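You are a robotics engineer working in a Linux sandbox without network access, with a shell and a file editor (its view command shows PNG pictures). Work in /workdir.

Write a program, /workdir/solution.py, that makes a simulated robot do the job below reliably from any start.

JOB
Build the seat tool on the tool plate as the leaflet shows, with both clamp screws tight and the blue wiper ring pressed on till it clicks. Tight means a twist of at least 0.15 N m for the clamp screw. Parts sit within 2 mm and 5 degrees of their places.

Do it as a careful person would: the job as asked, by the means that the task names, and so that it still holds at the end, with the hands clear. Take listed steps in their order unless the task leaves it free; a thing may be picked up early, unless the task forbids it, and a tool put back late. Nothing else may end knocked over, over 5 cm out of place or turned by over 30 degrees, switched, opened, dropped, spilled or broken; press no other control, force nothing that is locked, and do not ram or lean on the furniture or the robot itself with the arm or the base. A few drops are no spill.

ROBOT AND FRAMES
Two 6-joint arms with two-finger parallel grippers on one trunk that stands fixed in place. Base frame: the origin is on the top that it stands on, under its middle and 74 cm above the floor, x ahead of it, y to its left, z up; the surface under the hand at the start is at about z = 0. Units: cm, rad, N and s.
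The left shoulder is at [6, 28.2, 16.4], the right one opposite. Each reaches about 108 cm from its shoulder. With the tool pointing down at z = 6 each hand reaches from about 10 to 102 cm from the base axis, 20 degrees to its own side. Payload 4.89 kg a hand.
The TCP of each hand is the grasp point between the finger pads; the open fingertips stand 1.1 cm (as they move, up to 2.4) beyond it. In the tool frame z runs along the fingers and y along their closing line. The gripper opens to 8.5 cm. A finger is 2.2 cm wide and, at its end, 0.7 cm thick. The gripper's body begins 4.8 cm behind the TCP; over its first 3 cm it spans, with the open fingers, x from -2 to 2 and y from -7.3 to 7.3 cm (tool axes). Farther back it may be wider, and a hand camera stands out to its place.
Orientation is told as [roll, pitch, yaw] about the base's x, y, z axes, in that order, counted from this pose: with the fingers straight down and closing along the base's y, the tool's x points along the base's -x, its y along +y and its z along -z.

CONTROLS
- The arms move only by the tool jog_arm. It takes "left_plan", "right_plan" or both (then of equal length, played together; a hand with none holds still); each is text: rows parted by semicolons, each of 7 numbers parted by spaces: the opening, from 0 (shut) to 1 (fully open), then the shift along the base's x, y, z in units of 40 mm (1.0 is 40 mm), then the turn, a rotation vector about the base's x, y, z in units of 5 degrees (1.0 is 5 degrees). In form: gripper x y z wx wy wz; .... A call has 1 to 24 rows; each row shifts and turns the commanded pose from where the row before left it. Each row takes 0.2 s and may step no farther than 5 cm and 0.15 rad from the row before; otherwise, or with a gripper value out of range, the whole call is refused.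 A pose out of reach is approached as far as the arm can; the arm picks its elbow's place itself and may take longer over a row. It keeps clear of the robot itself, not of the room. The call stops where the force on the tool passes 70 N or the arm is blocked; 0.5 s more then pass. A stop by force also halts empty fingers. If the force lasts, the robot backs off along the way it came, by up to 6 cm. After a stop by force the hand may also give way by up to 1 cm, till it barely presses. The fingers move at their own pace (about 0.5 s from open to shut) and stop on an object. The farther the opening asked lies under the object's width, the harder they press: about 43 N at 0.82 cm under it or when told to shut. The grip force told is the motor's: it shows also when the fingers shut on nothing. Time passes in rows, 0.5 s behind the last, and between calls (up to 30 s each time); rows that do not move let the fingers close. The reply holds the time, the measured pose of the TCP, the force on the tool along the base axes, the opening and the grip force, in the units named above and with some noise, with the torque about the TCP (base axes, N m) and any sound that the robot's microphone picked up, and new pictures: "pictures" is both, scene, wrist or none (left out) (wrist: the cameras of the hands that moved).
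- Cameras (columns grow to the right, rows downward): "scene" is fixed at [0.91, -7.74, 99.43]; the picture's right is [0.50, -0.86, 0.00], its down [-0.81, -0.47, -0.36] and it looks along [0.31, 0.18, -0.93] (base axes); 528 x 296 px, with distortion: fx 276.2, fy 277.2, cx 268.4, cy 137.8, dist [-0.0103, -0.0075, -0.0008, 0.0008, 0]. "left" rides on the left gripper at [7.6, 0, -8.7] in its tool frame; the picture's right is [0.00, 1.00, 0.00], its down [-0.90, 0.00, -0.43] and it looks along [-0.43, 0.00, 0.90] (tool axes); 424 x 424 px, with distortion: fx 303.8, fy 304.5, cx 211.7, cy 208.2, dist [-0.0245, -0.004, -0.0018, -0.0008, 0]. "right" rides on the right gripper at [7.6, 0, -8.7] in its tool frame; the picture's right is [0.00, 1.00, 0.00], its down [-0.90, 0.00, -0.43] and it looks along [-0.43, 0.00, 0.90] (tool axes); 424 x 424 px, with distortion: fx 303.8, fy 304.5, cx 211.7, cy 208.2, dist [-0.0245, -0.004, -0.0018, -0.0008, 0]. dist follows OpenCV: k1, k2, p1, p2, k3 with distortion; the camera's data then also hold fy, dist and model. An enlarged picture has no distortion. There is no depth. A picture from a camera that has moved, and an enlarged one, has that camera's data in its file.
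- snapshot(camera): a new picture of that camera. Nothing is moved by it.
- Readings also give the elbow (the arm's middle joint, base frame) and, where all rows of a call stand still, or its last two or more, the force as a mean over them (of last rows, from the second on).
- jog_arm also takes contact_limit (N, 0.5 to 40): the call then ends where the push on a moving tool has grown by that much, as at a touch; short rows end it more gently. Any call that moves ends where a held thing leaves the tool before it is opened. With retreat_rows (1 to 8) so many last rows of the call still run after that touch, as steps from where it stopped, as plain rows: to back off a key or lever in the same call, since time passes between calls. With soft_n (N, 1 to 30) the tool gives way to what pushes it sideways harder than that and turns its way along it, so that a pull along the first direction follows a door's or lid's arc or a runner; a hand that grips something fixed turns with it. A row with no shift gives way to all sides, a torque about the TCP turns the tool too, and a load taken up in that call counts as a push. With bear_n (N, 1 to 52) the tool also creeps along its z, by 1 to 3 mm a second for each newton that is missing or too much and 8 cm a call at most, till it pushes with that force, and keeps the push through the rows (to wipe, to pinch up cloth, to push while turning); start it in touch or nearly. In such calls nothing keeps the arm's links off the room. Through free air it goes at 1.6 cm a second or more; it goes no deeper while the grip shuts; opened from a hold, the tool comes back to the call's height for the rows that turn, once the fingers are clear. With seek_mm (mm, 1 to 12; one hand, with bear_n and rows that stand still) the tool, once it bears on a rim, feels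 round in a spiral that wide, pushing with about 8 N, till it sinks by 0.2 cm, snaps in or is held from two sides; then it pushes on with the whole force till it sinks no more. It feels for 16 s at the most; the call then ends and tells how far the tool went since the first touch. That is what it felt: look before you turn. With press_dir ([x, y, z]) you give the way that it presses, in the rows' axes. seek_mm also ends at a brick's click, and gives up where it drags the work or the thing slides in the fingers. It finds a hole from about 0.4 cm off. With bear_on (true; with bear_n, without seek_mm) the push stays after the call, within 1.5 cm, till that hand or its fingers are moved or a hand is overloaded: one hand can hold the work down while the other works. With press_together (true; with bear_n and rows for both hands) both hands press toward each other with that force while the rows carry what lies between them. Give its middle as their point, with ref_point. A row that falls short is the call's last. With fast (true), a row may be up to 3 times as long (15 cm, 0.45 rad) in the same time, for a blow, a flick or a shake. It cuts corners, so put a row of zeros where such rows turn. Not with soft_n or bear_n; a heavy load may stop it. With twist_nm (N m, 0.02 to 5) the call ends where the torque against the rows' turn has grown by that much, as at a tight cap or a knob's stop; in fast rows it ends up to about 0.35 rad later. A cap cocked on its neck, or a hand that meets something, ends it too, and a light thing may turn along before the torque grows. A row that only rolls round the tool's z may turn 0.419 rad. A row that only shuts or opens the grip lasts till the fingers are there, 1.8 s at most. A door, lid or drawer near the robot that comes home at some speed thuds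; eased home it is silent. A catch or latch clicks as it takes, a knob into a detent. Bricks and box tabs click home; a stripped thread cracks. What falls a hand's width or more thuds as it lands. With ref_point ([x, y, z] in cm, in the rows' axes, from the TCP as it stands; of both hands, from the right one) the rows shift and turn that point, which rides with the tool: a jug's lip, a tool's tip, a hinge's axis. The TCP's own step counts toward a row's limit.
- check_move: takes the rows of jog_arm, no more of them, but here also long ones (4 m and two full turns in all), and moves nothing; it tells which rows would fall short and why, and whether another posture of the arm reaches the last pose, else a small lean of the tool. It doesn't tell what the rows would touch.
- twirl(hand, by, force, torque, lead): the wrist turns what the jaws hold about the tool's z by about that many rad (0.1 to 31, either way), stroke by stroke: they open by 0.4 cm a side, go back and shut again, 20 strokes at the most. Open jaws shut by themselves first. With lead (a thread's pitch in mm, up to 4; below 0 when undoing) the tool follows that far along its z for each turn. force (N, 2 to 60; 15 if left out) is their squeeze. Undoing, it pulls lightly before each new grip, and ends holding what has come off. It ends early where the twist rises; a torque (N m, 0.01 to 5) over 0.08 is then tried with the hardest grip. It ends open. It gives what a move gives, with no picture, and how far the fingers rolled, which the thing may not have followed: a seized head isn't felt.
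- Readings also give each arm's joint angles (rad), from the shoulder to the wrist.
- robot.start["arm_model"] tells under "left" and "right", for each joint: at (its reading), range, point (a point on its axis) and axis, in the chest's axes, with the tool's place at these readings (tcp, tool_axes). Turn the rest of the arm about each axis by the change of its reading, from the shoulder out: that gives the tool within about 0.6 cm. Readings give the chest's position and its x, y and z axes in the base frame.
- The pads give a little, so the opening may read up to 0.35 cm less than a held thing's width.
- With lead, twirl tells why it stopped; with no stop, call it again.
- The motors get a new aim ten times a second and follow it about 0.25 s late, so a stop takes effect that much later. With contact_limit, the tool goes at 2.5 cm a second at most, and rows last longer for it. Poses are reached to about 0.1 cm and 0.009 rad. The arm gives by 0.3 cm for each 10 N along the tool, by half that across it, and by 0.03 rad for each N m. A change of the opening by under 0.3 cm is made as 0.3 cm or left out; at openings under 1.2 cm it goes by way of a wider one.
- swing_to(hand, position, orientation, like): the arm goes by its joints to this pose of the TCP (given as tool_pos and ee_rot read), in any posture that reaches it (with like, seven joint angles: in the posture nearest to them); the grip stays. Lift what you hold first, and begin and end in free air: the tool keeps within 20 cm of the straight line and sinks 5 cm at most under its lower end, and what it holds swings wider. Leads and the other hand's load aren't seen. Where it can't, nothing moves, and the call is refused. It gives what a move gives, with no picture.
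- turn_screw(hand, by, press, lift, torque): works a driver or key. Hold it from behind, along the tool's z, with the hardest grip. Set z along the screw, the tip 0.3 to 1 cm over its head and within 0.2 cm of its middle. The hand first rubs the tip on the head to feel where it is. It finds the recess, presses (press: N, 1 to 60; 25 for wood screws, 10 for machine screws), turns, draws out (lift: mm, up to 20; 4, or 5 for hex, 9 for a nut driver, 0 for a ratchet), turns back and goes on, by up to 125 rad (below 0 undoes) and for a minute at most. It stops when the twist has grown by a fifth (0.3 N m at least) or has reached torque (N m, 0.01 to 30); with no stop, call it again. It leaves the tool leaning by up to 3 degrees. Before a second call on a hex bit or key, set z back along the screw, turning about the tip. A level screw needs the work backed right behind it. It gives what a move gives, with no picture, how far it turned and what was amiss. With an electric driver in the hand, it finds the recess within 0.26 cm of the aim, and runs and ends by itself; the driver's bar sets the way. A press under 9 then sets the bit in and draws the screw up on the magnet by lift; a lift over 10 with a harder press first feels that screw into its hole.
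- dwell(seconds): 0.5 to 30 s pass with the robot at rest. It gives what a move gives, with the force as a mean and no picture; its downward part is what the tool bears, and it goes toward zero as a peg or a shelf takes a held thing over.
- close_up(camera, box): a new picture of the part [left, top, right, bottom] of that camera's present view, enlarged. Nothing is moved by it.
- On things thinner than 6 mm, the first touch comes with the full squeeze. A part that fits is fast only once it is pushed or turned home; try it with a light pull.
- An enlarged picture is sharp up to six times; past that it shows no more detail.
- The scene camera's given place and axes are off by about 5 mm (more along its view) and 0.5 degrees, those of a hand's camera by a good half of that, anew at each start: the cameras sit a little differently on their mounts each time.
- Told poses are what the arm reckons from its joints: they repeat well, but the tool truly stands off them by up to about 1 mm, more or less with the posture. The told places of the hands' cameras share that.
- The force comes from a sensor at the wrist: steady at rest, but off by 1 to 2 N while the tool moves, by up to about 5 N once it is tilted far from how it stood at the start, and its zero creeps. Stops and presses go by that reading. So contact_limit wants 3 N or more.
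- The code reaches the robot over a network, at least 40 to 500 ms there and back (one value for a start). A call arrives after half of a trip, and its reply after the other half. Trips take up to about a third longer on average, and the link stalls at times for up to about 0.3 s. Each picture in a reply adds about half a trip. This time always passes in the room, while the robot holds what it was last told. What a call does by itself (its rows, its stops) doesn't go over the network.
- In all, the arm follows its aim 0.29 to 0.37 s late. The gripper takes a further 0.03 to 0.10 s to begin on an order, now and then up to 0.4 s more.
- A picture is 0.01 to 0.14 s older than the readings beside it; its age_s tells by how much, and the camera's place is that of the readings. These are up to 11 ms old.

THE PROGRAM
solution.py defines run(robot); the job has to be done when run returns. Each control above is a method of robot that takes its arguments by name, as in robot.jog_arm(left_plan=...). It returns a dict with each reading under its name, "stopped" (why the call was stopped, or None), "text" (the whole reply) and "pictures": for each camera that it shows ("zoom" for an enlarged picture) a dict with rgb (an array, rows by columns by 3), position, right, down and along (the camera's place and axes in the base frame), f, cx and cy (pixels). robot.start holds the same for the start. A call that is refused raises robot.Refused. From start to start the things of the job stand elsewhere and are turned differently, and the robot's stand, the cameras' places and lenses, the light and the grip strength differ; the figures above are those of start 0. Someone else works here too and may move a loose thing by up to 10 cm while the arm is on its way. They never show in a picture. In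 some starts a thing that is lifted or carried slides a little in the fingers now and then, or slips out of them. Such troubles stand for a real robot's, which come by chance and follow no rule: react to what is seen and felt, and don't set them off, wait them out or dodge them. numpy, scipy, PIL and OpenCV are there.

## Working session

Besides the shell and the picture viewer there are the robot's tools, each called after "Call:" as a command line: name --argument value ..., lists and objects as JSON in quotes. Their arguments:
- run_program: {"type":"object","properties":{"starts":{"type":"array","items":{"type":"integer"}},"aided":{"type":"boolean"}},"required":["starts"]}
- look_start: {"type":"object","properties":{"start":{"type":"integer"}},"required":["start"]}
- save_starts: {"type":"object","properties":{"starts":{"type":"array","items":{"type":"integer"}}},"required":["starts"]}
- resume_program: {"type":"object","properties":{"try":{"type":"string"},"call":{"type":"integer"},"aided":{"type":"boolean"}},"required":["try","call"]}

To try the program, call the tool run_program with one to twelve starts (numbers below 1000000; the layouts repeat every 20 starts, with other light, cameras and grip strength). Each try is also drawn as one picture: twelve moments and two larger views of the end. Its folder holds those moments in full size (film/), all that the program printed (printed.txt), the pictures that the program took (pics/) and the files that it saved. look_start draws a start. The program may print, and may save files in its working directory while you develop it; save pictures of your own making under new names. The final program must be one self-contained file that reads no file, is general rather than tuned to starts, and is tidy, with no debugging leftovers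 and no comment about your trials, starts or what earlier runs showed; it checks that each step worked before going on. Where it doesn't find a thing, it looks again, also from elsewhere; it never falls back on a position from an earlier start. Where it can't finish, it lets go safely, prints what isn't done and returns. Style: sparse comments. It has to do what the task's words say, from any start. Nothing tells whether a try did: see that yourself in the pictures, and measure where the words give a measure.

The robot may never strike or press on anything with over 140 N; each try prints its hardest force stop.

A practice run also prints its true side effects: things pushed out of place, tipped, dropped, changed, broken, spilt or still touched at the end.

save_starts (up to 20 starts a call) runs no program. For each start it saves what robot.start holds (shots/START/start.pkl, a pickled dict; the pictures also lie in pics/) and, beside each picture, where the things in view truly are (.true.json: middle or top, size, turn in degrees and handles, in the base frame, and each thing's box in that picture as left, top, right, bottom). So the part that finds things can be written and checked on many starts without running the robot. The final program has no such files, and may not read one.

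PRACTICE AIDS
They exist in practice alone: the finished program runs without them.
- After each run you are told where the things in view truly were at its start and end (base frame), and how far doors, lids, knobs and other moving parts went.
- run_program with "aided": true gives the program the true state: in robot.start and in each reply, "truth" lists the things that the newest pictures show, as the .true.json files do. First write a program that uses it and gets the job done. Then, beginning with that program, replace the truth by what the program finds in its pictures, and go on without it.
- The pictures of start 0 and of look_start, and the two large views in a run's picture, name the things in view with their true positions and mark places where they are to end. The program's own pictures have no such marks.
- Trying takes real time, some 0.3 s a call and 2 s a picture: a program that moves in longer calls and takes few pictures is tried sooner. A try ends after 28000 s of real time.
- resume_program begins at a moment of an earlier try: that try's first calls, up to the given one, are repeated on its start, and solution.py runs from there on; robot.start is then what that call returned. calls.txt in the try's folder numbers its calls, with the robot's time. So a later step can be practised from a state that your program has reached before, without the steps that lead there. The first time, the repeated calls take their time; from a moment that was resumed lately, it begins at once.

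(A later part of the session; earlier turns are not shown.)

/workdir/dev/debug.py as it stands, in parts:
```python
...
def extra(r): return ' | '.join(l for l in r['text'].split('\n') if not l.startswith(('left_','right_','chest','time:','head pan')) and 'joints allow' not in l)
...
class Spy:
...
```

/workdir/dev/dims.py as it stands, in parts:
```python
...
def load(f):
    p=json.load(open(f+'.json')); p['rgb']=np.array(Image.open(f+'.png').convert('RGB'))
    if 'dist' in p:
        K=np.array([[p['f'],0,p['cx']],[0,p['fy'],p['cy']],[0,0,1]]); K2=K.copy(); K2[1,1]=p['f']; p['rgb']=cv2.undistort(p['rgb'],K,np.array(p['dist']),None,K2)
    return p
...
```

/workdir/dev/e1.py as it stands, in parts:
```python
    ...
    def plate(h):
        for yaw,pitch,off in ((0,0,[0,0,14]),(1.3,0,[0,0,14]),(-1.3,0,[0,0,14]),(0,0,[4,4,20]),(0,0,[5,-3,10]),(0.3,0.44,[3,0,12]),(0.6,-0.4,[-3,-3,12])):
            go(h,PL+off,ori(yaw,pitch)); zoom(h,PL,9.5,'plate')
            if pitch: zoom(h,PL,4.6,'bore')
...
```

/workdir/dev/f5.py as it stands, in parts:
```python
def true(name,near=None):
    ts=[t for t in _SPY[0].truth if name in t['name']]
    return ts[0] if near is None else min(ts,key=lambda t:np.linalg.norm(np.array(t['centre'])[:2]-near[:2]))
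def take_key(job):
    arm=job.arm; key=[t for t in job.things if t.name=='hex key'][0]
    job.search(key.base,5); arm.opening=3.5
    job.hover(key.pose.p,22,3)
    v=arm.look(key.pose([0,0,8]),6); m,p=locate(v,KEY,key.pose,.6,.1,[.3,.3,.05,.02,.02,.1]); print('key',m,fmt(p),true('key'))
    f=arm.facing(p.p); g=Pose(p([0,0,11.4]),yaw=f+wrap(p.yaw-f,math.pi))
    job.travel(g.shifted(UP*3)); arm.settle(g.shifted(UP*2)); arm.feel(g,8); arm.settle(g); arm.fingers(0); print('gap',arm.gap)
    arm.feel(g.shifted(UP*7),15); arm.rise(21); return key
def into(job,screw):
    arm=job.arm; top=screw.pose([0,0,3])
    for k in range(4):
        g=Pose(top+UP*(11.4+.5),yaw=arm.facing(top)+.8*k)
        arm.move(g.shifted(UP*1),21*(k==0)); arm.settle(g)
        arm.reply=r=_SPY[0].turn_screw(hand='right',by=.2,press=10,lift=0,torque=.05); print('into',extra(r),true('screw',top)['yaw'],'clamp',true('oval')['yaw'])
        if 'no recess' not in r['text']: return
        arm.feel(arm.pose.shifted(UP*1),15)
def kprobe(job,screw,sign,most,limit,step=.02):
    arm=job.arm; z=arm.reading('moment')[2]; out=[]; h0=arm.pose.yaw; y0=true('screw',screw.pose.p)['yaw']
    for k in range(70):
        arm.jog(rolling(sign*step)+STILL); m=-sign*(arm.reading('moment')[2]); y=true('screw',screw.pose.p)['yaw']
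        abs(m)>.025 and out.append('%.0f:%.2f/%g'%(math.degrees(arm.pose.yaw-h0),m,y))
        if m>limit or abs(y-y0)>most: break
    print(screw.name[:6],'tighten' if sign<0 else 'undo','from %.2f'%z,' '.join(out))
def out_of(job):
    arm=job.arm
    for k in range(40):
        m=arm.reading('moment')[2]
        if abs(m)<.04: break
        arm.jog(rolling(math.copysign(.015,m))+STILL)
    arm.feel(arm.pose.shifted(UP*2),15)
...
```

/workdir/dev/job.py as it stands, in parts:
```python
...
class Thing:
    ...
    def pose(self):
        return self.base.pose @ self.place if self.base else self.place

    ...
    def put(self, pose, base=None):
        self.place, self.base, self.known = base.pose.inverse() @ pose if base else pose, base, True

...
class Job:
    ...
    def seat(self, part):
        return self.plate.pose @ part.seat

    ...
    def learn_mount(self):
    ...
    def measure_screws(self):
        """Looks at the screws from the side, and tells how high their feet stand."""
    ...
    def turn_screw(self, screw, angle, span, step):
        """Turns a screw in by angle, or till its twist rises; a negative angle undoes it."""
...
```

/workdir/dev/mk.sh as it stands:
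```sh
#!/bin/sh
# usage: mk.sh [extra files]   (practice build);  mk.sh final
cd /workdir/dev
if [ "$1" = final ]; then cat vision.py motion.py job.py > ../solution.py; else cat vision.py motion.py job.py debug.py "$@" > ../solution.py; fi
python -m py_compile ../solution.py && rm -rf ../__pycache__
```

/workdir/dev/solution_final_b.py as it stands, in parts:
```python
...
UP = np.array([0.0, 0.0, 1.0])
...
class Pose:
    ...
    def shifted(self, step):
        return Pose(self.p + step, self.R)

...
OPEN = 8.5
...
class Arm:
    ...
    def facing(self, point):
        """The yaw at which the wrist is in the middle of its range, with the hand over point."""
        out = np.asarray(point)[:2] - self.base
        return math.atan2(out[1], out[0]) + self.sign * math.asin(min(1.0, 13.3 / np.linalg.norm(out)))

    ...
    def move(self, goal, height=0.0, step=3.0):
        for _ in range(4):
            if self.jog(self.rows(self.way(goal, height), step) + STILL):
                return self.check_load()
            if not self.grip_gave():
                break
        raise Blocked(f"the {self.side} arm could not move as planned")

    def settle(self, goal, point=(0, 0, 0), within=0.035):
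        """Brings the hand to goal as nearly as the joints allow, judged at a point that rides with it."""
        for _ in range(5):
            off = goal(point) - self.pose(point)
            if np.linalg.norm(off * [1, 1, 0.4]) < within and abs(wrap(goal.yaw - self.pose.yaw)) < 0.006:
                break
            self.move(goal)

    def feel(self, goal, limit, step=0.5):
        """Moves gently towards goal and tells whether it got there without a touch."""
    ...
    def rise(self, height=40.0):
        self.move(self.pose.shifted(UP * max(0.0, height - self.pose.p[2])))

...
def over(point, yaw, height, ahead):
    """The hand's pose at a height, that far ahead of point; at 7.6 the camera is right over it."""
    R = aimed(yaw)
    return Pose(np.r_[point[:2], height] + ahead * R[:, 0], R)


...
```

Call:
run_program --starts '[124,125,126,127,128,129,130,131,132,133,134,137]'

```text
start 124: the program ran to its end; ended at 1166 s after 672 calls; force stops 0; side effects: none; picture: runs/062_start124/film.png
truly, at the start (base frame, cm): tool plate middle [25.4, -8.4, 1.4], turned -169.0 degrees; bronze guide bush middle [28.6, 10.8, 3.0], turned -90.0 degrees; oval clamp middle [21.6, 18.8, 1.8], turned -90.0 degrees; seat mandrel middle [29.2, -23.8, 4.4], turned -93.0 degrees; pilot pin middle [28.8, -31.8, 3.6], turned -93.0 degrees; brass setting ring middle [22.0, -31.4, 1.6], turned -93.0 degrees; blue wiper ring middle [22.4, -23.5, 1.0], turned -93.0 degrees; seat tool leaflet middle [51.9, -0.2, 13.3], turned -95.0 degrees; yellow hex key middle [29.0, 20.4, 6.2], turned -90.0 degrees; mandrel tray middle [25.6, -27.6, 1.0], turned -93.0 degrees
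truly, at the end (base frame, cm): tool plate middle [25.3, -8.5, 1.4], turned -166.0 degrees; oval clamp middle [25.3, -8.5, 3.8], turned -168.0 degrees; seat mandrel middle [25.3, -8.5, 4.5], turned -95.0 degrees; pilot pin middle [25.3, -8.5, 9.5], turned -95.0 degrees; brass setting ring middle [25.2, -8.4, 8.0], turned -95.0 degrees; clamp screw middle [21.5, -9.4, 3.6], turned 163.0 degrees; blue wiper ring middle [25.3, -8.4, 5.7], turned -180.0 degrees; mandrel tray middle [25.6, -27.6, 1.0], turned -93.0 degrees; seat tool leaflet middle [51.9, -0.2, 13.3], turned -95.0 degrees; yellow hex key middle [29.0, 20.4, 6.2], turned -90.0 degrees; bush tray middle [25.0, 16.0, 2.4], turned -90.0 degrees
The seat tool is built.

start 125: the program ran to its end; ended at 920 s after 662 calls; force stops 0; side effects: none; picture: runs/062_start125/film.png
truly, at the start (base frame, cm): tool plate middle [31.4, 1.1, 1.4], turned 88.0 degrees; bronze guide bush middle [33.6, 15.8, 3.0], turned -90.0 degrees; oval clamp middle [26.6, 23.8, 1.8], turned -90.0 degrees; seat mandrel middle [34.3, -19.7, 4.4], turned -111.0 degrees; pilot pin middle [31.3, -27.1, 3.6], turned -111.0 degrees; brass setting ring middle [25.0, -24.6, 1.6], turned -111.0 degrees; blue wiper ring middle [27.9, -17.2, 1.0], turned -111.0 degrees; seat tool leaflet middle [58.0, -10.6, 13.3], turned -88.0 degrees; yellow hex key middle [34.0, 25.4, 6.2], turned -90.0 degrees; mandrel tray middle [29.6, -22.1, 1.0], turned -111.0 degrees; bush tray middle [30.0, 21.0, 2.4], turned -90.0 degrees
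truly, at the end (base frame, cm): tool plate middle [31.3, 1.1, 1.4], turned 88.0 degrees; oval clamp middle [31.4, 1.2, 3.8], turned -94.0 degrees; seat mandrel middle [31.3, 1.2, 4.5], turned -118.0 degrees; pilot pin middle [31.3, 1.2, 9.5], turned -107.0 degrees; brass setting ring middle [31.3, 1.2, 8.0], turned -130.0 degrees; clamp screw middle [31.5, 5.0, 3.6], turned -25.0 degrees; clamp screw middle [31.2, -2.8, 3.6], turned -165.0 degrees; blue wiper ring middle [31.3, 1.2, 5.7], turned -150.0 degrees; yellow hex key middle [34.0, 25.4, 6.2], turned -90.0 degrees; bush tray middle [30.0, 21.0, 2.4], turned -90.0 degrees; seat tool leaflet middle [58.0, -10.6, 13.3], turned -88.0 degrees; mandrel tray middle [29.6, -22.2, 1.0], turned -111.0 degrees
The seat tool is built.

start 126: the program ran to its end; ended at 868 s after 635 calls; force stops 0; side effects: none; picture: runs/062_start126/film.png
truly, at the start (base frame, cm): tool plate middle [27.2, 3.1, 1.4], turned -34.0 degrees; bronze guide bush middle [33.1, 25.1, 3.0], turned -83.0 degrees; oval clamp middle [25.2, 32.1, 1.8], turned -83.0 degrees; seat mandrel middle [33.7, -13.9, 4.4], turned -90.0 degrees; pilot pin middle [33.8, -21.9, 3.6], turned -90.0 degrees; brass setting ring middle [27.0, -22.0, 1.6], turned -90.0 degrees; blue wiper ring middle [26.9, -14.0, 1.0], turned -90.0 degrees; seat tool leaflet middle [54.0, 6.6, 13.3], turned -100.0 degrees; yellow hex key middle [32.3, 34.6, 6.2], turned -83.0 degrees; mandrel tray middle [30.3, -18.0, 1.0], turned -90.0 degrees
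truly, at the end (base frame, cm): tool plate middle [27.2, 3.1, 1.4], turned -33.0 degrees; oval clamp middle [27.2, 3.0, 3.8], turned -35.0 degrees; seat mandrel middle [27.2, 3.0, 4.5], turned -94.0 degrees; pilot pin middle [27.2, 3.0, 9.5], turned -95.0 degrees; brass setting ring middle [27.2, 3.0, 8.0], turned -94.0 degrees; clamp screw middle [30.4, 0.9, 3.6], turned 24.0 degrees; clamp screw middle [23.9, 5.2, 3.6], turned -87.0 degrees; blue wiper ring middle [27.2, 3.1, 5.7], turned -126.0 degrees; seat tool leaflet middle [54.0, 6.6, 13.3], turned -100.0 degrees; mandrel tray middle [30.4, -17.9, 1.0], turned -89.0 degrees; yellow hex key middle [32.3, 34.6, 6.2], turned -83.0 degrees; bush tray middle [28.9, 29.8, 2.4], turned -83.0 degrees
The seat tool is built.

start 127: the program ran to its end; ended at 923 s after 607 calls; force stops 0; side effects: none; picture: runs/062_start127/film.png
truly, at the start (base frame, cm): tool plate middle [31.7, -9.2, 1.4], turned -11.0 degrees; bronze guide bush middle [33.6, 5.8, 3.0], turned -90.0 degrees; oval clamp middle [26.6, 13.8, 1.8], turned -90.0 degrees; seat mandrel middle [32.7, -26.4, 4.4], turned -84.0 degrees; pilot pin middle [33.5, -34.4, 3.6], turned -84.0 degrees; brass setting ring middle [26.8, -35.1, 1.6], turned -84.0 degrees; clamp screw middle [28.8, 5.8, 2.0], turned -90.0 degrees; clamp screw middle [25.2, 5.8, 2.0], turned -90.0 degrees; blue wiper ring middle [26.0, -27.1, 1.0], turned -84.0 degrees; seat tool leaflet middle [57.8, -13.8, 13.3], turned -89.0 degrees; yellow hex key middle [34.0, 15.4, 6.2], turned -90.0 degrees; bush tray middle [30.0, 11.0, 2.4], turned -90.0 degrees; mandrel tray middle [29.7, -30.7, 1.0], turned -84.0 degrees
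truly, at the end (base frame, cm): tool plate middle [31.7, -9.2, 1.4], turned -11.0 degrees; oval clamp middle [31.7, -9.2, 3.8], turned -12.0 degrees; seat mandrel middle [31.7, -9.2, 4.5], turned -89.0 degrees; pilot pin middle [31.7, -9.2, 9.5], turned -89.0 degrees; brass setting ring middle [31.8, -9.2, 8.0], turned -89.0 degrees; clamp screw middle [35.5, -9.9, 3.6], turned -144.0 degrees; clamp screw middle [27.9, -8.4, 3.6], turned -64.0 degrees; blue wiper ring middle [31.7, -9.2, 5.7], turned -100.0 degrees; yellow hex key middle [34.0, 15.4, 6.2], turned -90.0 degrees; seat tool leaflet middle [57.8, -13.8, 13.3], turned -89.0 degrees; mandrel tray middle [29.8, -30.7, 1.0], turned -84.0 degrees; bush tray middle [30.0, 11.0, 2.4], turned -90.0 degrees
The seat tool is built.

start 128: the program ran to its end; ended at 741 s after 594 calls; force stops 0; side effects: none; picture: runs/062_start128/film.png
truly, at the start (base frame, cm): tool plate middle [28.1, -7.0, 1.4], turned -121.0 degrees; bronze guide bush middle [32.5, 9.1, 3.0], turned -91.0 degrees; oval clamp middle [25.6, 17.2, 1.8], turned -91.0 degrees; seat mandrel middle [34.7, -23.9, 4.4], turned -89.0 degrees; brass setting ring middle [28.1, -32.1, 1.6], turned -89.0 degrees; blue wiper ring middle [27.9, -24.1, 1.0], turned -89.0 degrees; seat tool leaflet middle [56.1, 2.9, 13.3], turned -78.0 degrees; yellow hex key middle [33.0, 18.7, 6.2], turned -91.0 degrees; mandrel tray middle [31.4, -28.0, 1.0], turned -89.0 degrees; bush tray middle [28.9, 14.4, 2.4], turned -91.0 degrees
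truly, at the end (base frame, cm): tool plate middle [28.1, -7.0, 1.4], turned -121.0 degrees; oval clamp middle [28.1, -7.0, 3.8], turned -123.0 degrees; seat mandrel middle [28.1, -7.0, 4.5], turned -91.0 degrees; pilot pin middle [28.1, -7.0, 9.5], turned -92.0 degrees; brass setting ring middle [28.1, -7.0, 8.0], turned -91.0 degrees; clamp screw middle [26.1, -10.3, 3.6], turned -176.0 degrees; blue wiper ring middle [28.1, -7.0, 5.7], turned -150.0 degrees; mandrel tray middle [31.4, -28.0, 1.0], turned -89.0 degrees; bush tray middle [28.9, 14.4, 2.4], turned -91.0 degrees; seat tool leaflet middle [56.1, 2.9, 13.3], turned -78.0 degrees
The seat tool is built.

start 129: the program ran to its end; ended at 1011 s after 624 calls; force stops 0; side effects: none; picture: runs/062_start129/film.png
truly, at the start (base frame, cm): tool plate middle [31.9, -11.0, 1.4], turned 77.0 degrees; bronze guide bush middle [28.6, 5.8, 3.0], turned -90.0 degrees; oval clamp middle [21.6, 13.8, 1.8], turned -90.0 degrees; seat mandrel middle [28.3, -28.9, 4.4], turned -96.0 degrees; pilot pin middle [27.5, -36.8, 3.6], turned -96.0 degrees; brass setting ring middle [20.8, -36.1, 1.6], turned -96.0 degrees; clamp screw middle [23.8, 5.8, 2.0], turned -90.0 degrees; clamp screw middle [20.2, 5.8, 2.0], turned -90.0 degrees; blue wiper ring middle [21.6, -28.2, 1.0], turned -96.0 degrees; seat tool leaflet middle [50.6, -12.6, 13.3], turned -90.0 degrees; yellow hex key middle [29.0, 15.4, 6.2], turned -90.0 degrees; bush tray middle [25.0, 11.0, 2.4], turned -90.0 degrees
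truly, at the end (base frame, cm): tool plate middle [31.8, -11.0, 1.4], turned 77.0 degrees; bronze guide bush middle [31.8, -11.0, 3.3], turned -55.0 degrees; oval clamp middle [31.9, -11.0, 3.8], turned -105.0 degrees; seat mandrel middle [31.8, -11.0, 4.5], turned -93.0 degrees; pilot pin middle [31.8, -11.0, 9.5], turned -92.0 degrees; brass setting ring middle [31.8, -11.1, 8.0], turned -35.0 degrees; clamp screw middle [32.8, -7.2, 3.6], turned -49.0 degrees; clamp screw middle [30.9, -14.8, 3.6], turned -158.0 degrees; blue wiper ring middle [31.8, -11.0, 5.7], turned -140.0 degrees; seat tool leaflet middle [50.6, -12.6, 13.3], turned -90.0 degrees; yellow hex key middle [29.0, 15.4, 6.2], turned -90.0 degrees; mandrel tray middle [24.5, -32.6, 1.0], turned -96.0 degrees; bush tray middle [25.0, 11.0, 2.4], turned -90.0 degrees
The seat tool is built.

start 130: the program ran to its end; ended at 846 s after 646 calls; force stops 0; side effects: none; picture: runs/062_start130/film.png
truly, at the start (base frame, cm): tool plate middle [26.2, 0.1, 1.4], turned 44.0 degrees; bronze guide bush middle [28.1, 16.3, 3.0], turned -88.0 degrees; oval clamp middle [20.8, 24.0, 1.8], turned -88.0 degrees; seat mandrel middle [30.2, -17.0, 4.4], turned -93.0 degrees; pilot pin middle [29.8, -25.0, 3.6], turned -93.0 degrees; brass setting ring middle [23.0, -24.6, 1.6], turned -93.0 degrees; blue wiper ring middle [23.4, -16.6, 1.0], turned -93.0 degrees; seat tool leaflet middle [48.7, -8.8, 13.3], turned -85.0 degrees; yellow hex key middle [28.2, 25.9, 6.2], turned -88.0 degrees; mandrel tray middle [26.6, -20.8, 1.0], turned -93.0 degrees
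truly, at the end (base frame, cm): tool plate middle [26.2, 0.0, 1.4], turned 44.0 degrees; oval clamp middle [26.2, 0.0, 3.8], turned -138.0 degrees; seat mandrel middle [26.2, 0.0, 4.5], turned -99.0 degrees; pilot pin middle [26.2, 0.0, 9.5], turned -99.0 degrees; brass setting ring middle [26.2, 0.0, 8.0], turned -88.0 degrees; clamp screw middle [29.0, 2.7, 3.6], turned -95.0 degrees; clamp screw middle [23.4, -2.7, 3.6], turned 176.0 degrees; blue wiper ring middle [26.2, 0.1, 5.7], turned -147.0 degrees; seat tool leaflet middle [48.7, -8.8, 13.3], turned -85.0 degrees; yellow hex key middle [28.2, 25.9, 6.2], turned -88.0 degrees; mandrel tray middle [26.6, -20.8, 1.0], turned -93.0 degrees; bush tray middle [24.3, 21.4, 2.4], turned -88.0 degrees
The seat tool is built.

start 131: the program ran to its end; ended at 1142 s after 666 calls; force stops 0; side effects: none; picture: runs/062_start131/film.png
truly, at the start (base frame, cm): tool plate middle [26.0, 3.9, 1.4], turned -7.0 degrees; bronze guide bush middle [32.7, 24.6, 3.0], turned -120.0 degrees; oval clamp middle [30.5, 35.0, 1.8], turned -120.0 degrees; seat mandrel middle [33.7, -11.7, 4.4], turned -101.0 degrees; pilot pin middle [32.2, -19.6, 3.6], turned -101.0 degrees; brass setting ring middle [25.5, -18.4, 1.6], turned -101.0 degrees; blue wiper ring middle [27.0, -10.5, 1.0], turned -101.0 degrees; seat tool leaflet middle [58.5, -1.0, 13.3], turned -97.0 degrees; yellow hex key middle [37.8, 32.7, 6.2], turned -120.0 degrees; mandrel tray middle [29.6, -15.1, 1.0], turned -101.0 degrees; bush tray middle [32.1, 30.9, 2.4], turned -120.0 degrees
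truly, at the end (base frame, cm): tool plate middle [26.0, 3.8, 1.4], turned -6.0 degrees; oval clamp middle [26.0, 3.8, 3.8], turned -8.0 degrees; seat mandrel middle [26.0, 3.8, 4.5], turned -101.0 degrees; pilot pin middle [26.0, 3.8, 9.5], turned -101.0 degrees; brass setting ring middle [26.0, 3.8, 8.0], turned -89.0 degrees; clamp screw middle [29.8, 3.4, 3.6], turned 80.0 degrees; clamp screw middle [22.1, 4.3, 3.6], turned -101.0 degrees; blue wiper ring middle [26.0, 3.8, 5.7], turned -99.0 degrees; mandrel tray middle [29.6, -15.1, 1.0], turned -100.0 degrees; seat tool leaflet middle [58.5, -1.0, 13.3], turned -97.0 degrees; bush tray middle [32.1, 30.9, 2.4], turned -120.0 degrees
The seat tool is built.

start 132: the program ran to its end; ended at 991 s after 619 calls; force stops 0; side effects: none; picture: runs/062_start132/film.png
truly, at the start (base frame, cm): tool plate middle [27.8, -6.1, 1.4], turned 77.0 degrees; bronze guide bush middle [33.5, 11.5, 3.0], turned -86.0 degrees; oval clamp middle [25.9, 18.9, 1.8], turned -86.0 degrees; seat mandrel middle [34.1, -22.3, 4.4], turned -90.0 degrees; pilot pin middle [34.1, -30.3, 3.6], turned -90.0 degrees; brass setting ring middle [27.3, -30.2, 1.6], turned -90.0 degrees; blue wiper ring middle [27.3, -22.2, 1.0], turned -90.0 degrees; seat tool leaflet middle [54.2, -3.2, 13.3], turned -80.0 degrees; yellow hex key middle [33.2, 21.1, 6.2], turned -86.0 degrees; mandrel tray middle [30.7, -26.3, 1.0], turned -90.0 degrees; bush tray middle [29.5, 16.4, 2.4], turned -86.0 degrees
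truly, at the end (base frame, cm): tool plate middle [27.9, -6.1, 1.4], turned 77.0 degrees; oval clamp middle [27.8, -6.1, 3.8], turned -104.0 degrees; seat mandrel middle [27.9, -6.1, 4.5], turned -97.0 degrees; pilot pin middle [27.8, -6.1, 9.5], turned -97.0 degrees; brass setting ring middle [27.9, -6.2, 8.0], turned -97.0 degrees; clamp screw middle [27.0, -9.9, 3.6], turned -138.0 degrees; blue wiper ring middle [27.8, -6.1, 5.7], turned -151.0 degrees; seat tool leaflet middle [54.2, -3.2, 13.3], turned -80.0 degrees; mandrel tray middle [30.7, -26.3, 1.0], turned -90.0 degrees; yellow hex key middle [33.2, 21.1, 6.2], turned -86.0 degrees; bush tray middle [29.5, 16.4, 2.4], turned -86.0 degrees
The seat tool is built.

start 133: the program ran to its end; ended at 857 s after 631 calls; force stops 0; side effects: none; picture: runs/062_start133/film.png
truly, at the start (base frame, cm): tool plate middle [31.2, -4.0, 1.4], turned 164.0 degrees; bronze guide bush middle [33.4, 14.8, 3.0], turned -104.0 degrees; oval clamp middle [28.5, 24.3, 1.8], turned -104.0 degrees; seat mandrel middle [33.4, -19.0, 4.4], turned -90.0 degrees; pilot pin middle [33.4, -27.0, 3.6], turned -90.0 degrees; brass setting ring middle [26.6, -27.0, 1.6], turned -90.0 degrees; blue wiper ring middle [26.6, -19.0, 1.0], turned -90.0 degrees; seat tool leaflet middle [58.8, 6.8, 13.3], turned -99.0 degrees; yellow hex key middle [36.0, 24.1, 6.2], turned -104.0 degrees; mandrel tray middle [30.0, -23.0, 1.0], turned -90.0 degrees; bush tray middle [31.1, 20.7, 2.4], turned -104.0 degrees
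truly, at the end (base frame, cm): tool plate middle [31.3, -4.0, 1.4], turned 164.0 degrees; oval clamp middle [31.3, -4.1, 3.8], turned -17.0 degrees; seat mandrel middle [31.3, -4.1, 4.5], turned -88.0 degrees; pilot pin middle [31.3, -4.1, 9.5], turned -89.0 degrees; brass setting ring middle [31.3, -4.1, 8.0], turned -108.0 degrees; clamp screw middle [35.0, -5.1, 3.6], turned 80.0 degrees; clamp screw middle [27.5, -3.0, 3.6], turned -79.0 degrees; blue wiper ring middle [31.3, -4.1, 5.7], turned -117.0 degrees; mandrel tray middle [30.0, -23.0, 1.0], turned -90.0 degrees; yellow hex key middle [36.0, 24.1, 6.2], turned -104.0 degrees; seat tool leaflet middle [58.8, 6.8, 13.3], turned -99.0 degrees; bush tray middle [31.1, 20.7, 2.4], turned -104.0 degrees
The seat tool is built.

start 134: the program ran to its end; ended at 1626 s after 1162 calls; force stops 0; side effects: none; picture: runs/062_start134/film.png
truly, at the start (base frame, cm): tool plate middle [33.9, -10.5, 1.4], turned 177.0 degrees; bronze guide bush middle [33.6, 5.8, 3.0], turned -90.0 degrees; oval clamp middle [26.6, 13.8, 1.8], turned -90.0 degrees; seat mandrel middle [33.4, -26.4, 4.4], turned -80.0 degrees; pilot pin middle [34.7, -34.3, 3.6], turned -80.0 degrees; brass setting ring middle [28.0, -35.5, 1.6], turned -80.0 degrees; clamp screw middle [28.8, 5.8, 2.0], turned -90.0 degrees; clamp screw middle [25.2, 5.8, 2.0], turned -90.0 degrees; blue wiper ring middle [26.7, -27.6, 1.0], turned -80.0 degrees; seat tool leaflet middle [56.7, -4.1, 13.3], turned -92.0 degrees; yellow hex key middle [34.0, 15.4, 6.2], turned -90.0 degrees; mandrel tray middle [30.7, -31.0, 1.0], turned -80.0 degrees; bush tray middle [30.0, 11.0, 2.4], turned -90.0 degrees
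truly, at the end (base frame, cm): tool plate middle [33.8, -10.6, 1.4], turned 177.0 degrees; oval clamp middle [33.9, -10.6, 3.8], turned 177.0 degrees; seat mandrel middle [33.9, -10.6, 4.5], turned -76.0 degrees; pilot pin middle [33.9, -10.6, 9.5], turned -76.0 degrees; brass setting ring middle [33.9, -10.5, 8.0], turned -76.0 degrees; clamp screw middle [30.0, -10.4, 3.6], turned -78.0 degrees; blue wiper ring middle [33.9, -10.6, 5.7], turned -90.0 degrees; seat tool leaflet middle [56.7, -4.1, 13.3], turned -92.0 degrees; yellow hex key middle [34.0, 15.4, 6.2], turned -90.0 degrees; mandrel tray middle [30.7, -31.0, 1.0], turned -80.0 degrees; bush tray middle [30.0, 11.0, 2.4], turned -90.0 degrees
The seat tool is built.

start 137: the program ran to its end; ended at 907 s after 623 calls; force stops 0; side effects: none; picture: runs/062_start137/film.png
truly, at the start (base frame, cm): tool plate middle [31.4, -4.1, 1.4], turned -169.0 degrees; bronze guide bush middle [32.5, 14.9, 3.0], turned -110.0 degrees; oval clamp middle [28.7, 24.8, 1.8], turned -110.0 degrees; seat mandrel middle [34.3, -18.3, 4.4], turned -90.0 degrees; pilot pin middle [34.3, -26.3, 3.6], turned -90.0 degrees; brass setting ring middle [27.5, -26.3, 1.6], turned -90.0 degrees; clamp screw middle [28.0, 16.6, 2.0], turned -110.0 degrees; clamp screw middle [24.6, 17.8, 2.0], turned -110.0 degrees; blue wiper ring middle [27.5, -18.3, 1.0], turned -90.0 degrees; yellow hex key middle [36.2, 23.8, 6.2], turned -110.0 degrees; seat tool leaflet middle [56.9, 1.9, 13.3], turned -103.0 degrees; bush tray middle [30.9, 21.0, 2.4], turned -110.0 degrees; mandrel tray middle [30.9, -22.3, 1.0], turned -90.0 degrees
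truly, at the end (base frame, cm): tool plate middle [31.5, -4.2, 1.4], turned -168.0 degrees; bronze guide bush middle [31.6, -4.2, 3.3], turned -145.0 degrees; oval clamp middle [31.6, -4.2, 3.8], turned -169.0 degrees; seat mandrel middle [31.6, -4.2, 4.5], turned -95.0 degrees; pilot pin middle [31.6, -4.2, 9.5], turned -101.0 degrees; brass setting ring middle [31.6, -4.2, 8.0], turned -102.0 degrees; clamp screw middle [35.4, -3.4, 3.6], turned 101.0 degrees; clamp screw middle [27.7, -5.0, 3.6], turned 118.0 degrees; blue wiper ring middle [31.6, -4.2, 5.7], turned 159.0 degrees; mandrel tray middle [30.9, -22.3, 1.0], turned -90.0 degrees; seat tool leaflet middle [56.9, 1.9, 13.3], turned -103.0 degrees; yellow hex key middle [36.2, 23.8, 6.2], turned -110.0 degrees; bush tray middle [30.9, 21.0, 2.4], turned -110.0 degrees
The seat tool is built.
```

```bash
cd /workdir
python - <<'E'
import re,glob,cv2,numpy as np
ims=[]
for d in sorted(glob.glob('runs/062_*')):
    rows=[l.split() for l in open(d+'/calls.txt')]
    seq=''.join({'jog_arm':'j','check_move':'C','close_up':'Z'}[r[3]] for r in rows)
    print(d[-3:],'calls',len(seq),'pics',seq.count('Z'),'hunts at',[m.start()+1 for m in re.finditer('ZZZZ+',seq)],'screw step',[[len(x) for x in m.group(1).split('C') if x] for m in re.finditer('ZZZ([jC]{100,})',seq)])
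    fs=sorted(glob.glob(d+'/pics/*_zoom.png'),key=lambda f:int(f.split('/')[-1].split('_')[0]))
    I=cv2.resize(cv2.imread(fs[-1]),(256,256),interpolation=cv2.INTER_AREA); I=(255*(I/255.)**.8).astype(np.uint8)
    cv2.putText(I,d[-3:],(4,14),0,.5,(0,255,0)); ims.append(I)
cv2.imwrite('/tmp/ends.png',np.vstack([np.hstack(ims[:6]),np.hstack(ims[6:])]))
E
```

```text
124 calls 672 pics 73 hunts at [] screw step [[19, 13, 48, 45, 47, 49, 1]]
125 calls 662 pics 70 hunts at [] screw step [[14, 29, 40, 79, 36, 37, 1]]
126 calls 635 pics 70 hunts at [] screw step [[19, 22, 39, 64, 34, 39, 1]]
127 calls 607 pics 70 hunts at [] screw step [[16, 18, 28, 44, 32, 35, 1]]
128 calls 594 pics 73 hunts at [] screw step [[9, 17, 36, 33, 34, 43, 1]]
129 calls 624 pics 70 hunts at [] screw step [[19, 15, 35, 69, 30, 39, 1]]
130 calls 646 pics 73 hunts at [] screw step [[8, 16, 39, 49, 43, 43, 1]]
131 calls 666 pics 70 hunts at [] screw step [[19, 23, 55, 50, 44, 52, 1]]
132 calls 619 pics 70 hunts at [] screw step [[26, 18, 39, 43, 29, 52, 1]]
133 calls 631 pics 79 hunts at [592] screw step [[20, 18, 31, 39, 32, 49, 1]]
134 calls 1162 pics 70 hunts at [] screw step [[18, 16, 35, 41, 44, 39, 31, 22, 26, 23, 34, 76, 27, 50, 30, 20, 31, 19, 45, 41, 44, 37, 1]]
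137 calls 623 pics 79 hunts at [548] screw step [[18, 16, 37, 35, 37, 41, 1]]
```

View /tmp/ends.png

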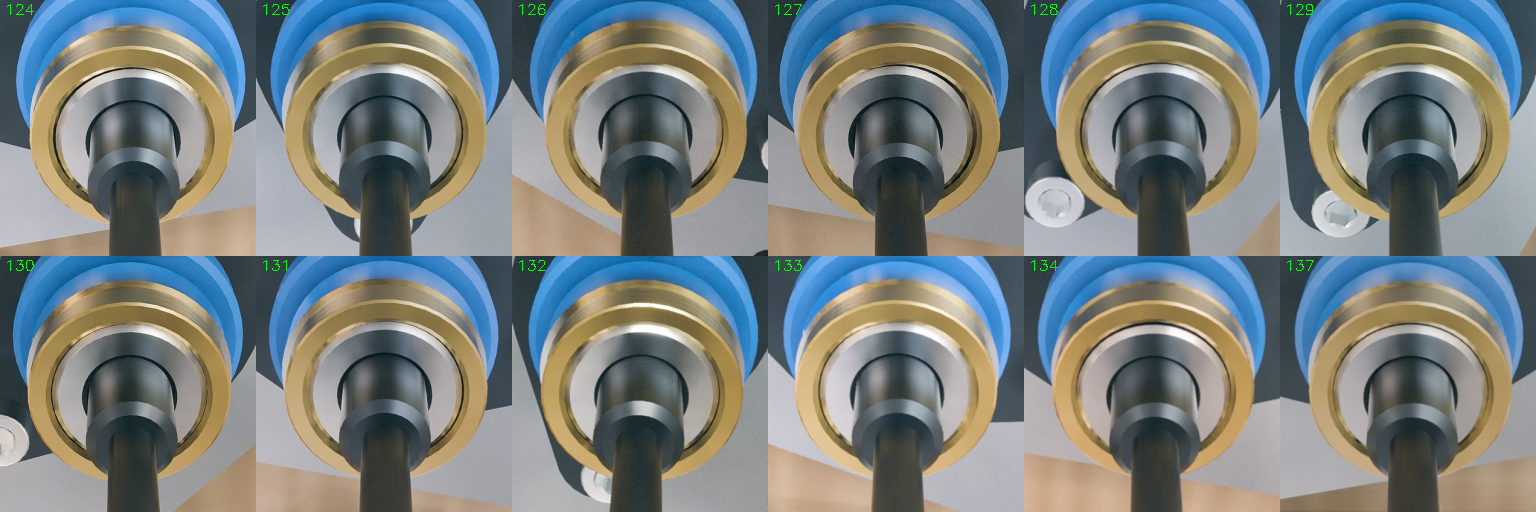

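```bash
cd /workdir; python - <<'E'
import cv2,glob,numpy as np
ims=[]
for s,lo,hi in ((133,575,625),(137,530,582)):
    d=f'runs/062_start{s}'; rows=[l.split() for l in open(d+'/calls.txt')]
    print(s,' '.join({'jog_arm':'j','check_move':'C','close_up':'Z%s'%r[0]}[r[3]] for r in rows[lo:hi]))
    zs=[int(r[0]) for r in rows if r[3]=='close_up']
    fs=sorted(glob.glob(d+'/pics/*_zoom.png'),key=lambda f:int(f.split('/')[-1].split('_')[0]))
    h=592 if s==133 else 548; k=zs.index(h)
    for i in (k-1,k,k+1,k+6,k+8,k+10):
        I=cv2.resize(cv2.imread(fs[i]),(256,256),interpolation=cv2.INTER_AREA); I=(255*(I/255.)**.8).astype(np.uint8)
        cv2.putText(I,f'{s} #{zs[i]}',(4,14),0,.5,(0,255,0)); ims.append(I)
cv2.imwrite('/tmp/h.png',np.vstack([np.hstack(ims[:6]),np.hstack(ims[6:])]))
rows=[l.split() for l in open('runs/062_start134/calls.txt')]
print([(r[0],r[1],r[3]) for r in rows if r[3]!='jog_arm' and 880<int(r[0])<1000])
E
cat dev/f5.py | head -70; grep -n 'def true' -A6 dev/f*.py | head -20
```

```text
133 C j j Z579 j j j j C C j j j j C j Z592 Z593 Z594 Z595 Z596 Z597 C j Z600 C j Z603 C j j Z607 j j j j j j j j C C j Z619 Z620 C j Z623 j j
137 j Z532 C j j Z536 j j j C C j j j j C j Z548 Z549 Z550 Z551 Z552 Z553 C j Z556 C j Z559 C j j Z563 j j j j j C C j Z572 Z573 C j Z576 j j j j j j
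[('909', '1309.8', 'check_move'), ('954', '1362.4', 'check_move'), ('992', '1407.0', 'check_move'), ('994', '1410.1', 'close_up'), ('995', '1410.6', 'close_up'), ('996', '1411.0', 'close_up')]
def true(name,near=None):
    ts=[t for t in _SPY[0].truth if name in t['name']]
    return ts[0] if near is None else min(ts,key=lambda t:np.linalg.norm(np.array(t['centre'])[:2]-near[:2]))
def take_key(job):
    arm=job.arm; key=[t for t in job.things if t.name=='hex key'][0]
    job.search(key.base,5); arm.opening=3.5
    job.hover(key.pose.p,22,3)
    v=arm.look(key.pose([0,0,8]),6); m,p=locate(v,KEY,key.pose,.6,.1,[.3,.3,.05,.02,.02,.1]); print('key',m,fmt(p),true('key'))
    f=arm.facing(p.p); g=Pose(p([0,0,11.4]),yaw=f+wrap(p.yaw-f,math.pi))
    job.travel(g.shifted(UP*3)); arm.settle(g.shifted(UP*2)); arm.feel(g,8); arm.settle(g); arm.fingers(0); print('gap',arm.gap)
    arm.feel(g.shifted(UP*7),15); arm.rise(21); return key
def into(job,screw):
    arm=job.arm; top=screw.pose([0,0,3])
    for k in range(4):
        g=Pose(top+UP*(11.4+.5),yaw=arm.facing(top)+.8*k)
        arm.move(g.shifted(UP*1),21*(k==0)); arm.settle(g)
        arm.reply=r=_SPY[0].turn_screw(hand='right',by=.2,press=10,lift=0,torque=.05); print('into',extra(r),true('screw',top)['yaw'],'clamp',true('oval')['yaw'])
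        if 'no recess' not in r['text']: return
        arm.feel(arm.pose.shifted(UP*1),15)
def kprobe(job,screw,sign,most,limit,step=.02):
    arm=job.arm; z=arm.reading('moment')[2]; out=[]; h0=arm.pose.yaw; y0=true('screw',screw.pose.p)['yaw']
    for k in range(70):
        arm.jog(rolling(sign*step)+STILL); m=-sign*(arm.reading('moment')[2]); y=true('screw',screw.pose.p)['yaw']
        abs(m)>.025 and out.append('%.0f:%.2f/%g'%(math.degrees(arm.pose.yaw-h0),m,y))
        if m>limit or abs(y-y0)>most: break
    print(screw.name[:6],'tighten' if sign<0 else 'undo','from %.2f'%z,' '.join(out))
def out_of(job):
    arm=job.arm
    for k in range(40):
        m=arm.reading('moment')[2]
        if abs(m)<.04: break
        arm.jog(rolling(math.copysign(.015,m))+STILL)
    arm.feel(arm.pose.shifted(UP*2),15)
def run(robot):
    job=resumed(robot,'038_start18',363); spy=_SPY[0]; a,b=job.screws; take_key(job); job.arm.look(job.plate.pose([0,0,4]),7); spy.snapshot(camera='right')
    job.arm.move(over(job.plate.pose.p,job.arm.facing(job.plate.pose.p),22,6),21); spy.snapshot(camera='right'); print([t['name'] for t in spy.truth])
    into(job,a); kprobe(job,a,-1,90,.6); kprobe(job,a,1,30,.8); kprobe(job,a,-1,90,.6); out_of(job)
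    into(job,b); kprobe(job,b,-1,90,.6); kprobe(job,b,1,30,.8); kprobe(job,b,-1,90,.6); out_of(job)
def key_test(job,limit=.7):
    spy=_SPY[0]; job.arm.opening=OPEN; job.arm.rise(16); take_key(job); job.arm.move(over(job.plate.pose.p,job.arm.facing(job.plate.pose.p),22,6),21); spy.snapshot(camera='right')
    for s in job.screws: into(job,s); kprobe(job,s,-1,90,limit); out_of(job)
    for s in job.screws: into(job,s); kprobe(job,s,1,8,limit); kprobe(job,s,-1,90,limit); out_of(job)
dev/f5.py:1:def true(name,near=None):
dev/f5.py-2-    ts=[t for t in _SPY[0].truth if name in t['name']]
dev/f5.py-3-    return ts[0] if near is None else min(ts,key=lambda t:np.linalg.norm(np.array(t['centre'])[:2]-near[:2]))
dev/f5.py-4-def take_key(job):
dev/f5.py-5-    arm=job.arm; key=[t for t in job.things if t.name=='hex key'][0]
dev/f5.py-6-    job.search(key.base,5); arm.opening=3.5
dev/f5.py-7-    job.hover(key.pose.p,22,3)
```

View /tmp/h.png

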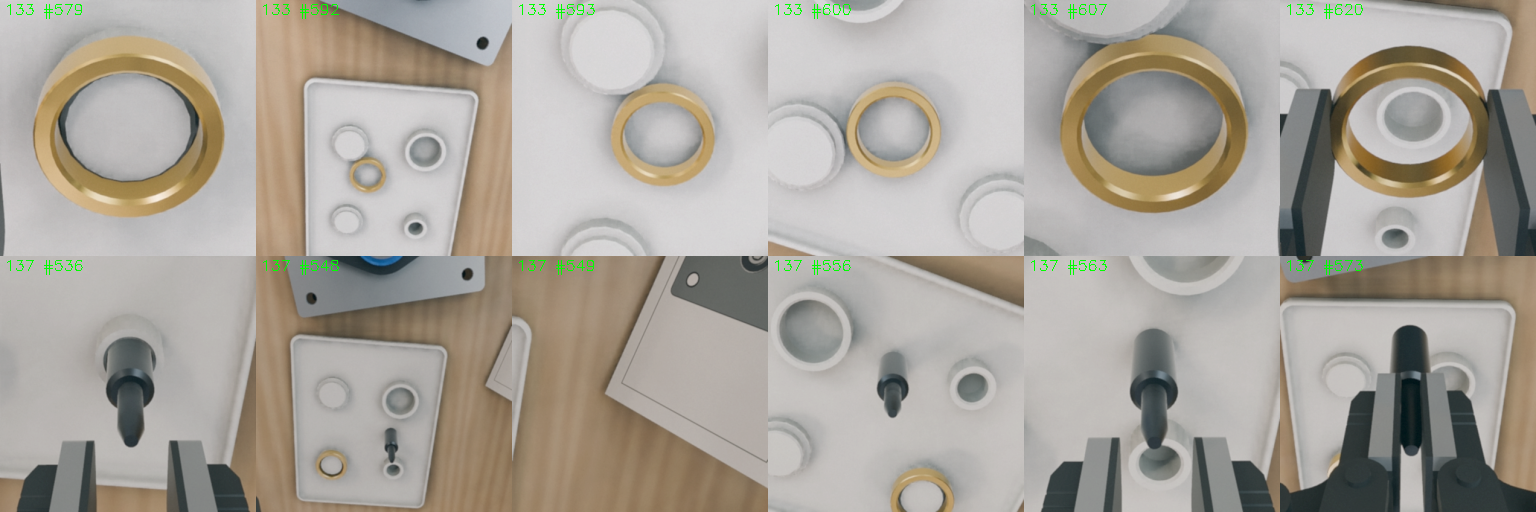

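```bash
cd /workdir; cat > dev/g2.py <<'E'
def run(robot):
    import glob
    st=pickle.load(open(sorted(glob.glob('/workdir/runs/058_start113/st/*.pkl'))[0],'rb')); spy=Spy(robot); spy.start=st['start']; job=Job(spy)
    r=spy.dwell(seconds=.5)
    for a in (job.left,job.right): a.reply=r
    job.plate.put(Pose([33.8,-10.6,0],yaw=math.radians(-3))); job.bases[1].place=Pose([30,11,0])
    for p in (job.bush,job.clamp): p.put(job.seat(p),job.plate)
    for p in job.screws: p.put(job.plate.pose@Pose([*p.seat.p[:2],2.14]),job.plate)
    job.arm.rise(22); job.learn_mount(); print('heights',job.measure_screws())
    job.arm.opening=OPEN; job.arm.rise(16); take_key(job); job.arm.move(over(job.plate.pose.p,job.arm.facing(job.plate.pose.p),22,6),21); spy.snapshot(camera='right')
    for s in job.screws:
        into(job,s); kprobe(job,s,1,2,.35); kprobe(job,s,-1,5,.35); out_of(job)
E
dev/mk.sh f5.py g2.py
```

```text
(no output)
```

Call:
resume_program --try "062_start134" --call 996 --aided true

```text
start 134: the program ran to its end; ended at 1726 s after 233 calls; force stops 0; side effects: tool key is still touched; picture: runs/063_start134/film.png
truly, at the start (base frame, cm): tool plate middle [33.9, -10.5, 1.4], turned 177.0 degrees; bronze guide bush middle [33.6, 5.8, 3.0], turned -90.0 degrees; oval clamp middle [26.6, 13.8, 1.8], turned -90.0 degrees; seat mandrel middle [33.4, -26.4, 4.4], turned -80.0 degrees; pilot pin middle [34.7, -34.3, 3.6], turned -80.0 degrees; brass setting ring middle [28.0, -35.5, 1.6], turned -80.0 degrees; clamp screw middle [28.8, 5.8, 2.0], turned -90.0 degrees; clamp screw middle [25.2, 5.8, 2.0], turned -90.0 degrees; blue wiper ring middle [26.7, -27.6, 1.0], turned -80.0 degrees; seat tool leaflet middle [56.7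, -4.1, 13.3], turned -92.0 degrees; yellow hex key middle [34.0, 15.4, 6.2], turned -90.0 degrees; mandrel tray middle [30.7, -31.0, 1.0], turned -80.0 degrees; bush tray middle [30.0, 11.0, 2.4], turned -90.0 degrees
truly, at the end (base frame, cm): tool plate middle [33.9, -10.7, 1.4], turned 176.0 degrees; bronze guide bush middle [33.9, -10.6, 3.3], turned -61.0 degrees; oval clamp middle [33.9, -10.6, 3.8], turned 176.0 degrees; seat mandrel middle [33.4, -26.4, 4.4], turned -80.0 degrees; pilot pin middle [34.7, -34.3, 3.6], turned -80.0 degrees; brass setting ring middle [28.0, -35.5, 1.6], turned -80.0 degrees; clamp screw middle [37.8, -10.9, 3.6], turned -129.0 degrees; clamp screw middle [30.0, -10.4, 3.6], turned -79.0 degrees; blue wiper ring middle [26.7, -27.6, 1.0], turned -80.0 degrees; yellow hex key middle [29.9, -10.4, 12.6], turned -147.0 degrees; mandrel tray middle [30.7, -31.0, 1.0], turned -80.0 degrees; bush tray middle [30.0, 11.0, 2.4], turned -90.0 degrees; seat tool leaflet middle [56.7, -4.1, 13.3], turned -92.0 degrees
heights [2.15668953 2.24061885]
key 0.7082304672367067 [34.01 15.26 0.47 y-90.0 t0.9] {'name': 'yellow hex key', 'centre': [34.0, 15.4, 6.2], 'size': [8.4, 1.6, 11.4], 'yaw': -90.0, 'tilt': 0, 'foot_top_z': [0.5, 11.9]}
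gap 1.58
into turned: 0.035 | stopped: the twist has grown -123.0 clamp 177.0
first  undo from 0.00 15:0.14/-123 16:0.27/-123 17:0.25/-122 19:0.22/-120
first  tighten from -0.22 -1:-0.07/-120 -2:-0.03/-120 -16:0.08/-120 -17:0.25/-120 -18:0.28/-121 -19:0.29/-122 -20:0.21/-123 -21:0.31/-124 -22:0.32/-125 -24:0.34/-127
into turned: 0.0 | stopped: the twist has grown -79.0 clamp 176.0
second undo from 0.00 8:0.03/-79 19:0.03/-79 19:0.03/-79 23:0.03/-79 60:0.03/-79 72:0.03/-79 79:0.03/-79
second tighten from -0.02 -12:-0.03/-79 -23:-0.03/-79 -65:-0.03/-79 -68:-0.03/-79
```

```bash
cd /workdir; python - <<'E'
p='dev/g2.py'; s=open(p).read()
s=s[:s.index("    for s in job.screws:\n        into")]+'''    s=job.screws[1]; arm=job.arm; top=s.pose([0,0,3])
    for k in range(5):
        g=Pose(top+UP*(11.4+.5),yaw=arm.facing(top)+.5*k)
        arm.move(g.shifted(UP*1),21*(k==0)); arm.settle(g)
        arm.reply=r=spy.turn_screw(hand='right',by=.2,press=10,lift=0,torque=.05); print('into',extra(r),'tip over top %.2f'%(arm.pose.p[2]-11.4-top[2]),true('screw',top)['yaw'])
        if arm.pose.p[2]-11.4-top[2]<-.15: break
        arm.feel(arm.pose.shifted(UP*1),15)
    kprobe(job,s,1,2,.35); kprobe(job,s,-1,5,.35); out_of(job)
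'''
open(p,'w').write(s)
E
dev/mk.sh f5.py g2.py
```

```text
(no output)
```

Call:
resume_program --try "062_start134" --call 996 --aided true

```text
start 134: the program ran to its end; ended at 1519 s after 75 calls; force stops 0; side effects: tool key is still touched; picture: runs/064_start134/film.png
truly, at the start (base frame, cm): tool plate middle [33.9, -10.5, 1.4], turned 177.0 degrees; bronze guide bush middle [33.6, 5.8, 3.0], turned -90.0 degrees; oval clamp middle [26.6, 13.8, 1.8], turned -90.0 degrees; seat mandrel middle [33.4, -26.4, 4.4], turned -80.0 degrees; pilot pin middle [34.7, -34.3, 3.6], turned -80.0 degrees; brass setting ring middle [28.0, -35.5, 1.6], turned -80.0 degrees; clamp screw middle [28.8, 5.8, 2.0], turned -90.0 degrees; clamp screw middle [25.2, 5.8, 2.0], turned -90.0 degrees; blue wiper ring middle [26.7, -27.6, 1.0], turned -80.0 degrees; seat tool leaflet middle [56.7, -4.1, 13.3], turned -92.0 degrees; yellow hex key middle [34.0, 15.4, 6.2], turned -90.0 degrees; mandrel tray middle [30.7, -31.0, 1.0], turned -80.0 degrees; bush tray middle [30.0, 11.0, 2.4], turned -90.0 degrees
truly, at the end (base frame, cm): tool plate middle [33.8, -10.6, 1.4], turned 177.0 degrees; bronze guide bush middle [33.9, -10.6, 3.3], turned -63.0 degrees; oval clamp middle [33.9, -10.6, 3.8], turned 177.0 degrees; seat mandrel middle [33.4, -26.4, 4.4], turned -80.0 degrees; pilot pin middle [34.7, -34.3, 3.6], turned -80.0 degrees; brass setting ring middle [28.0, -35.5, 1.6], turned -80.0 degrees; clamp screw middle [37.7, -10.8, 3.6], turned -122.0 degrees; clamp screw middle [30.0, -10.4, 3.6], turned -80.0 degrees; blue wiper ring middle [26.7, -27.6, 1.0], turned -80.0 degrees; yellow hex key middle [29.9, -10.4, 12.6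], turned -148.0 degrees; mandrel tray middle [30.7, -31.0, 1.0], turned -80.0 degrees; bush tray middle [30.0, 11.0, 2.4], turned -90.0 degrees; seat tool leaflet middle [56.7, -4.1, 13.3], turned -92.0 degrees
heights [2.14254304 2.20055549]
key 0.7100653799238369 [34.04 15.26 0.46 y-90.2 t0.9] {'name': 'yellow hex key', 'centre': [34.0, 15.4, 6.2], 'size': [8.4, 1.6, 11.4], 'yaw': -90.0, 'tilt': 0, 'foot_top_z': [0.5, 11.9]}
gap 1.58
into turned: 0.0 | stopped: the twist has grown tip over top -0.38 -80.0
second undo from 0.00 15:0.03/-80 16:0.10/-80 17:0.46/-80
second tighten from -0.46 -1:-0.11/-80 -2:-0.03/-80 -12:-0.04/-80 -14:-0.03/-80 -18:0.10/-80 -19:0.30/-80 -20:0.70/-80
```

```bash
cd /workdir; dev/mk.sh final; md5sum solution.py runs/062_start124/solution.py dev/solution_final_b.py; grep -c -i -E 'truth|open\(|pickle|imwrite' solution.py
```

```text
f19981ab68cf3e9cc84be94a84dbb088  solution.py
f19981ab68cf3e9cc84be94a84dbb088  runs/062_start124/solution.py
f19981ab68cf3e9cc84be94a84dbb088  dev/solution_final_b.py
0
```

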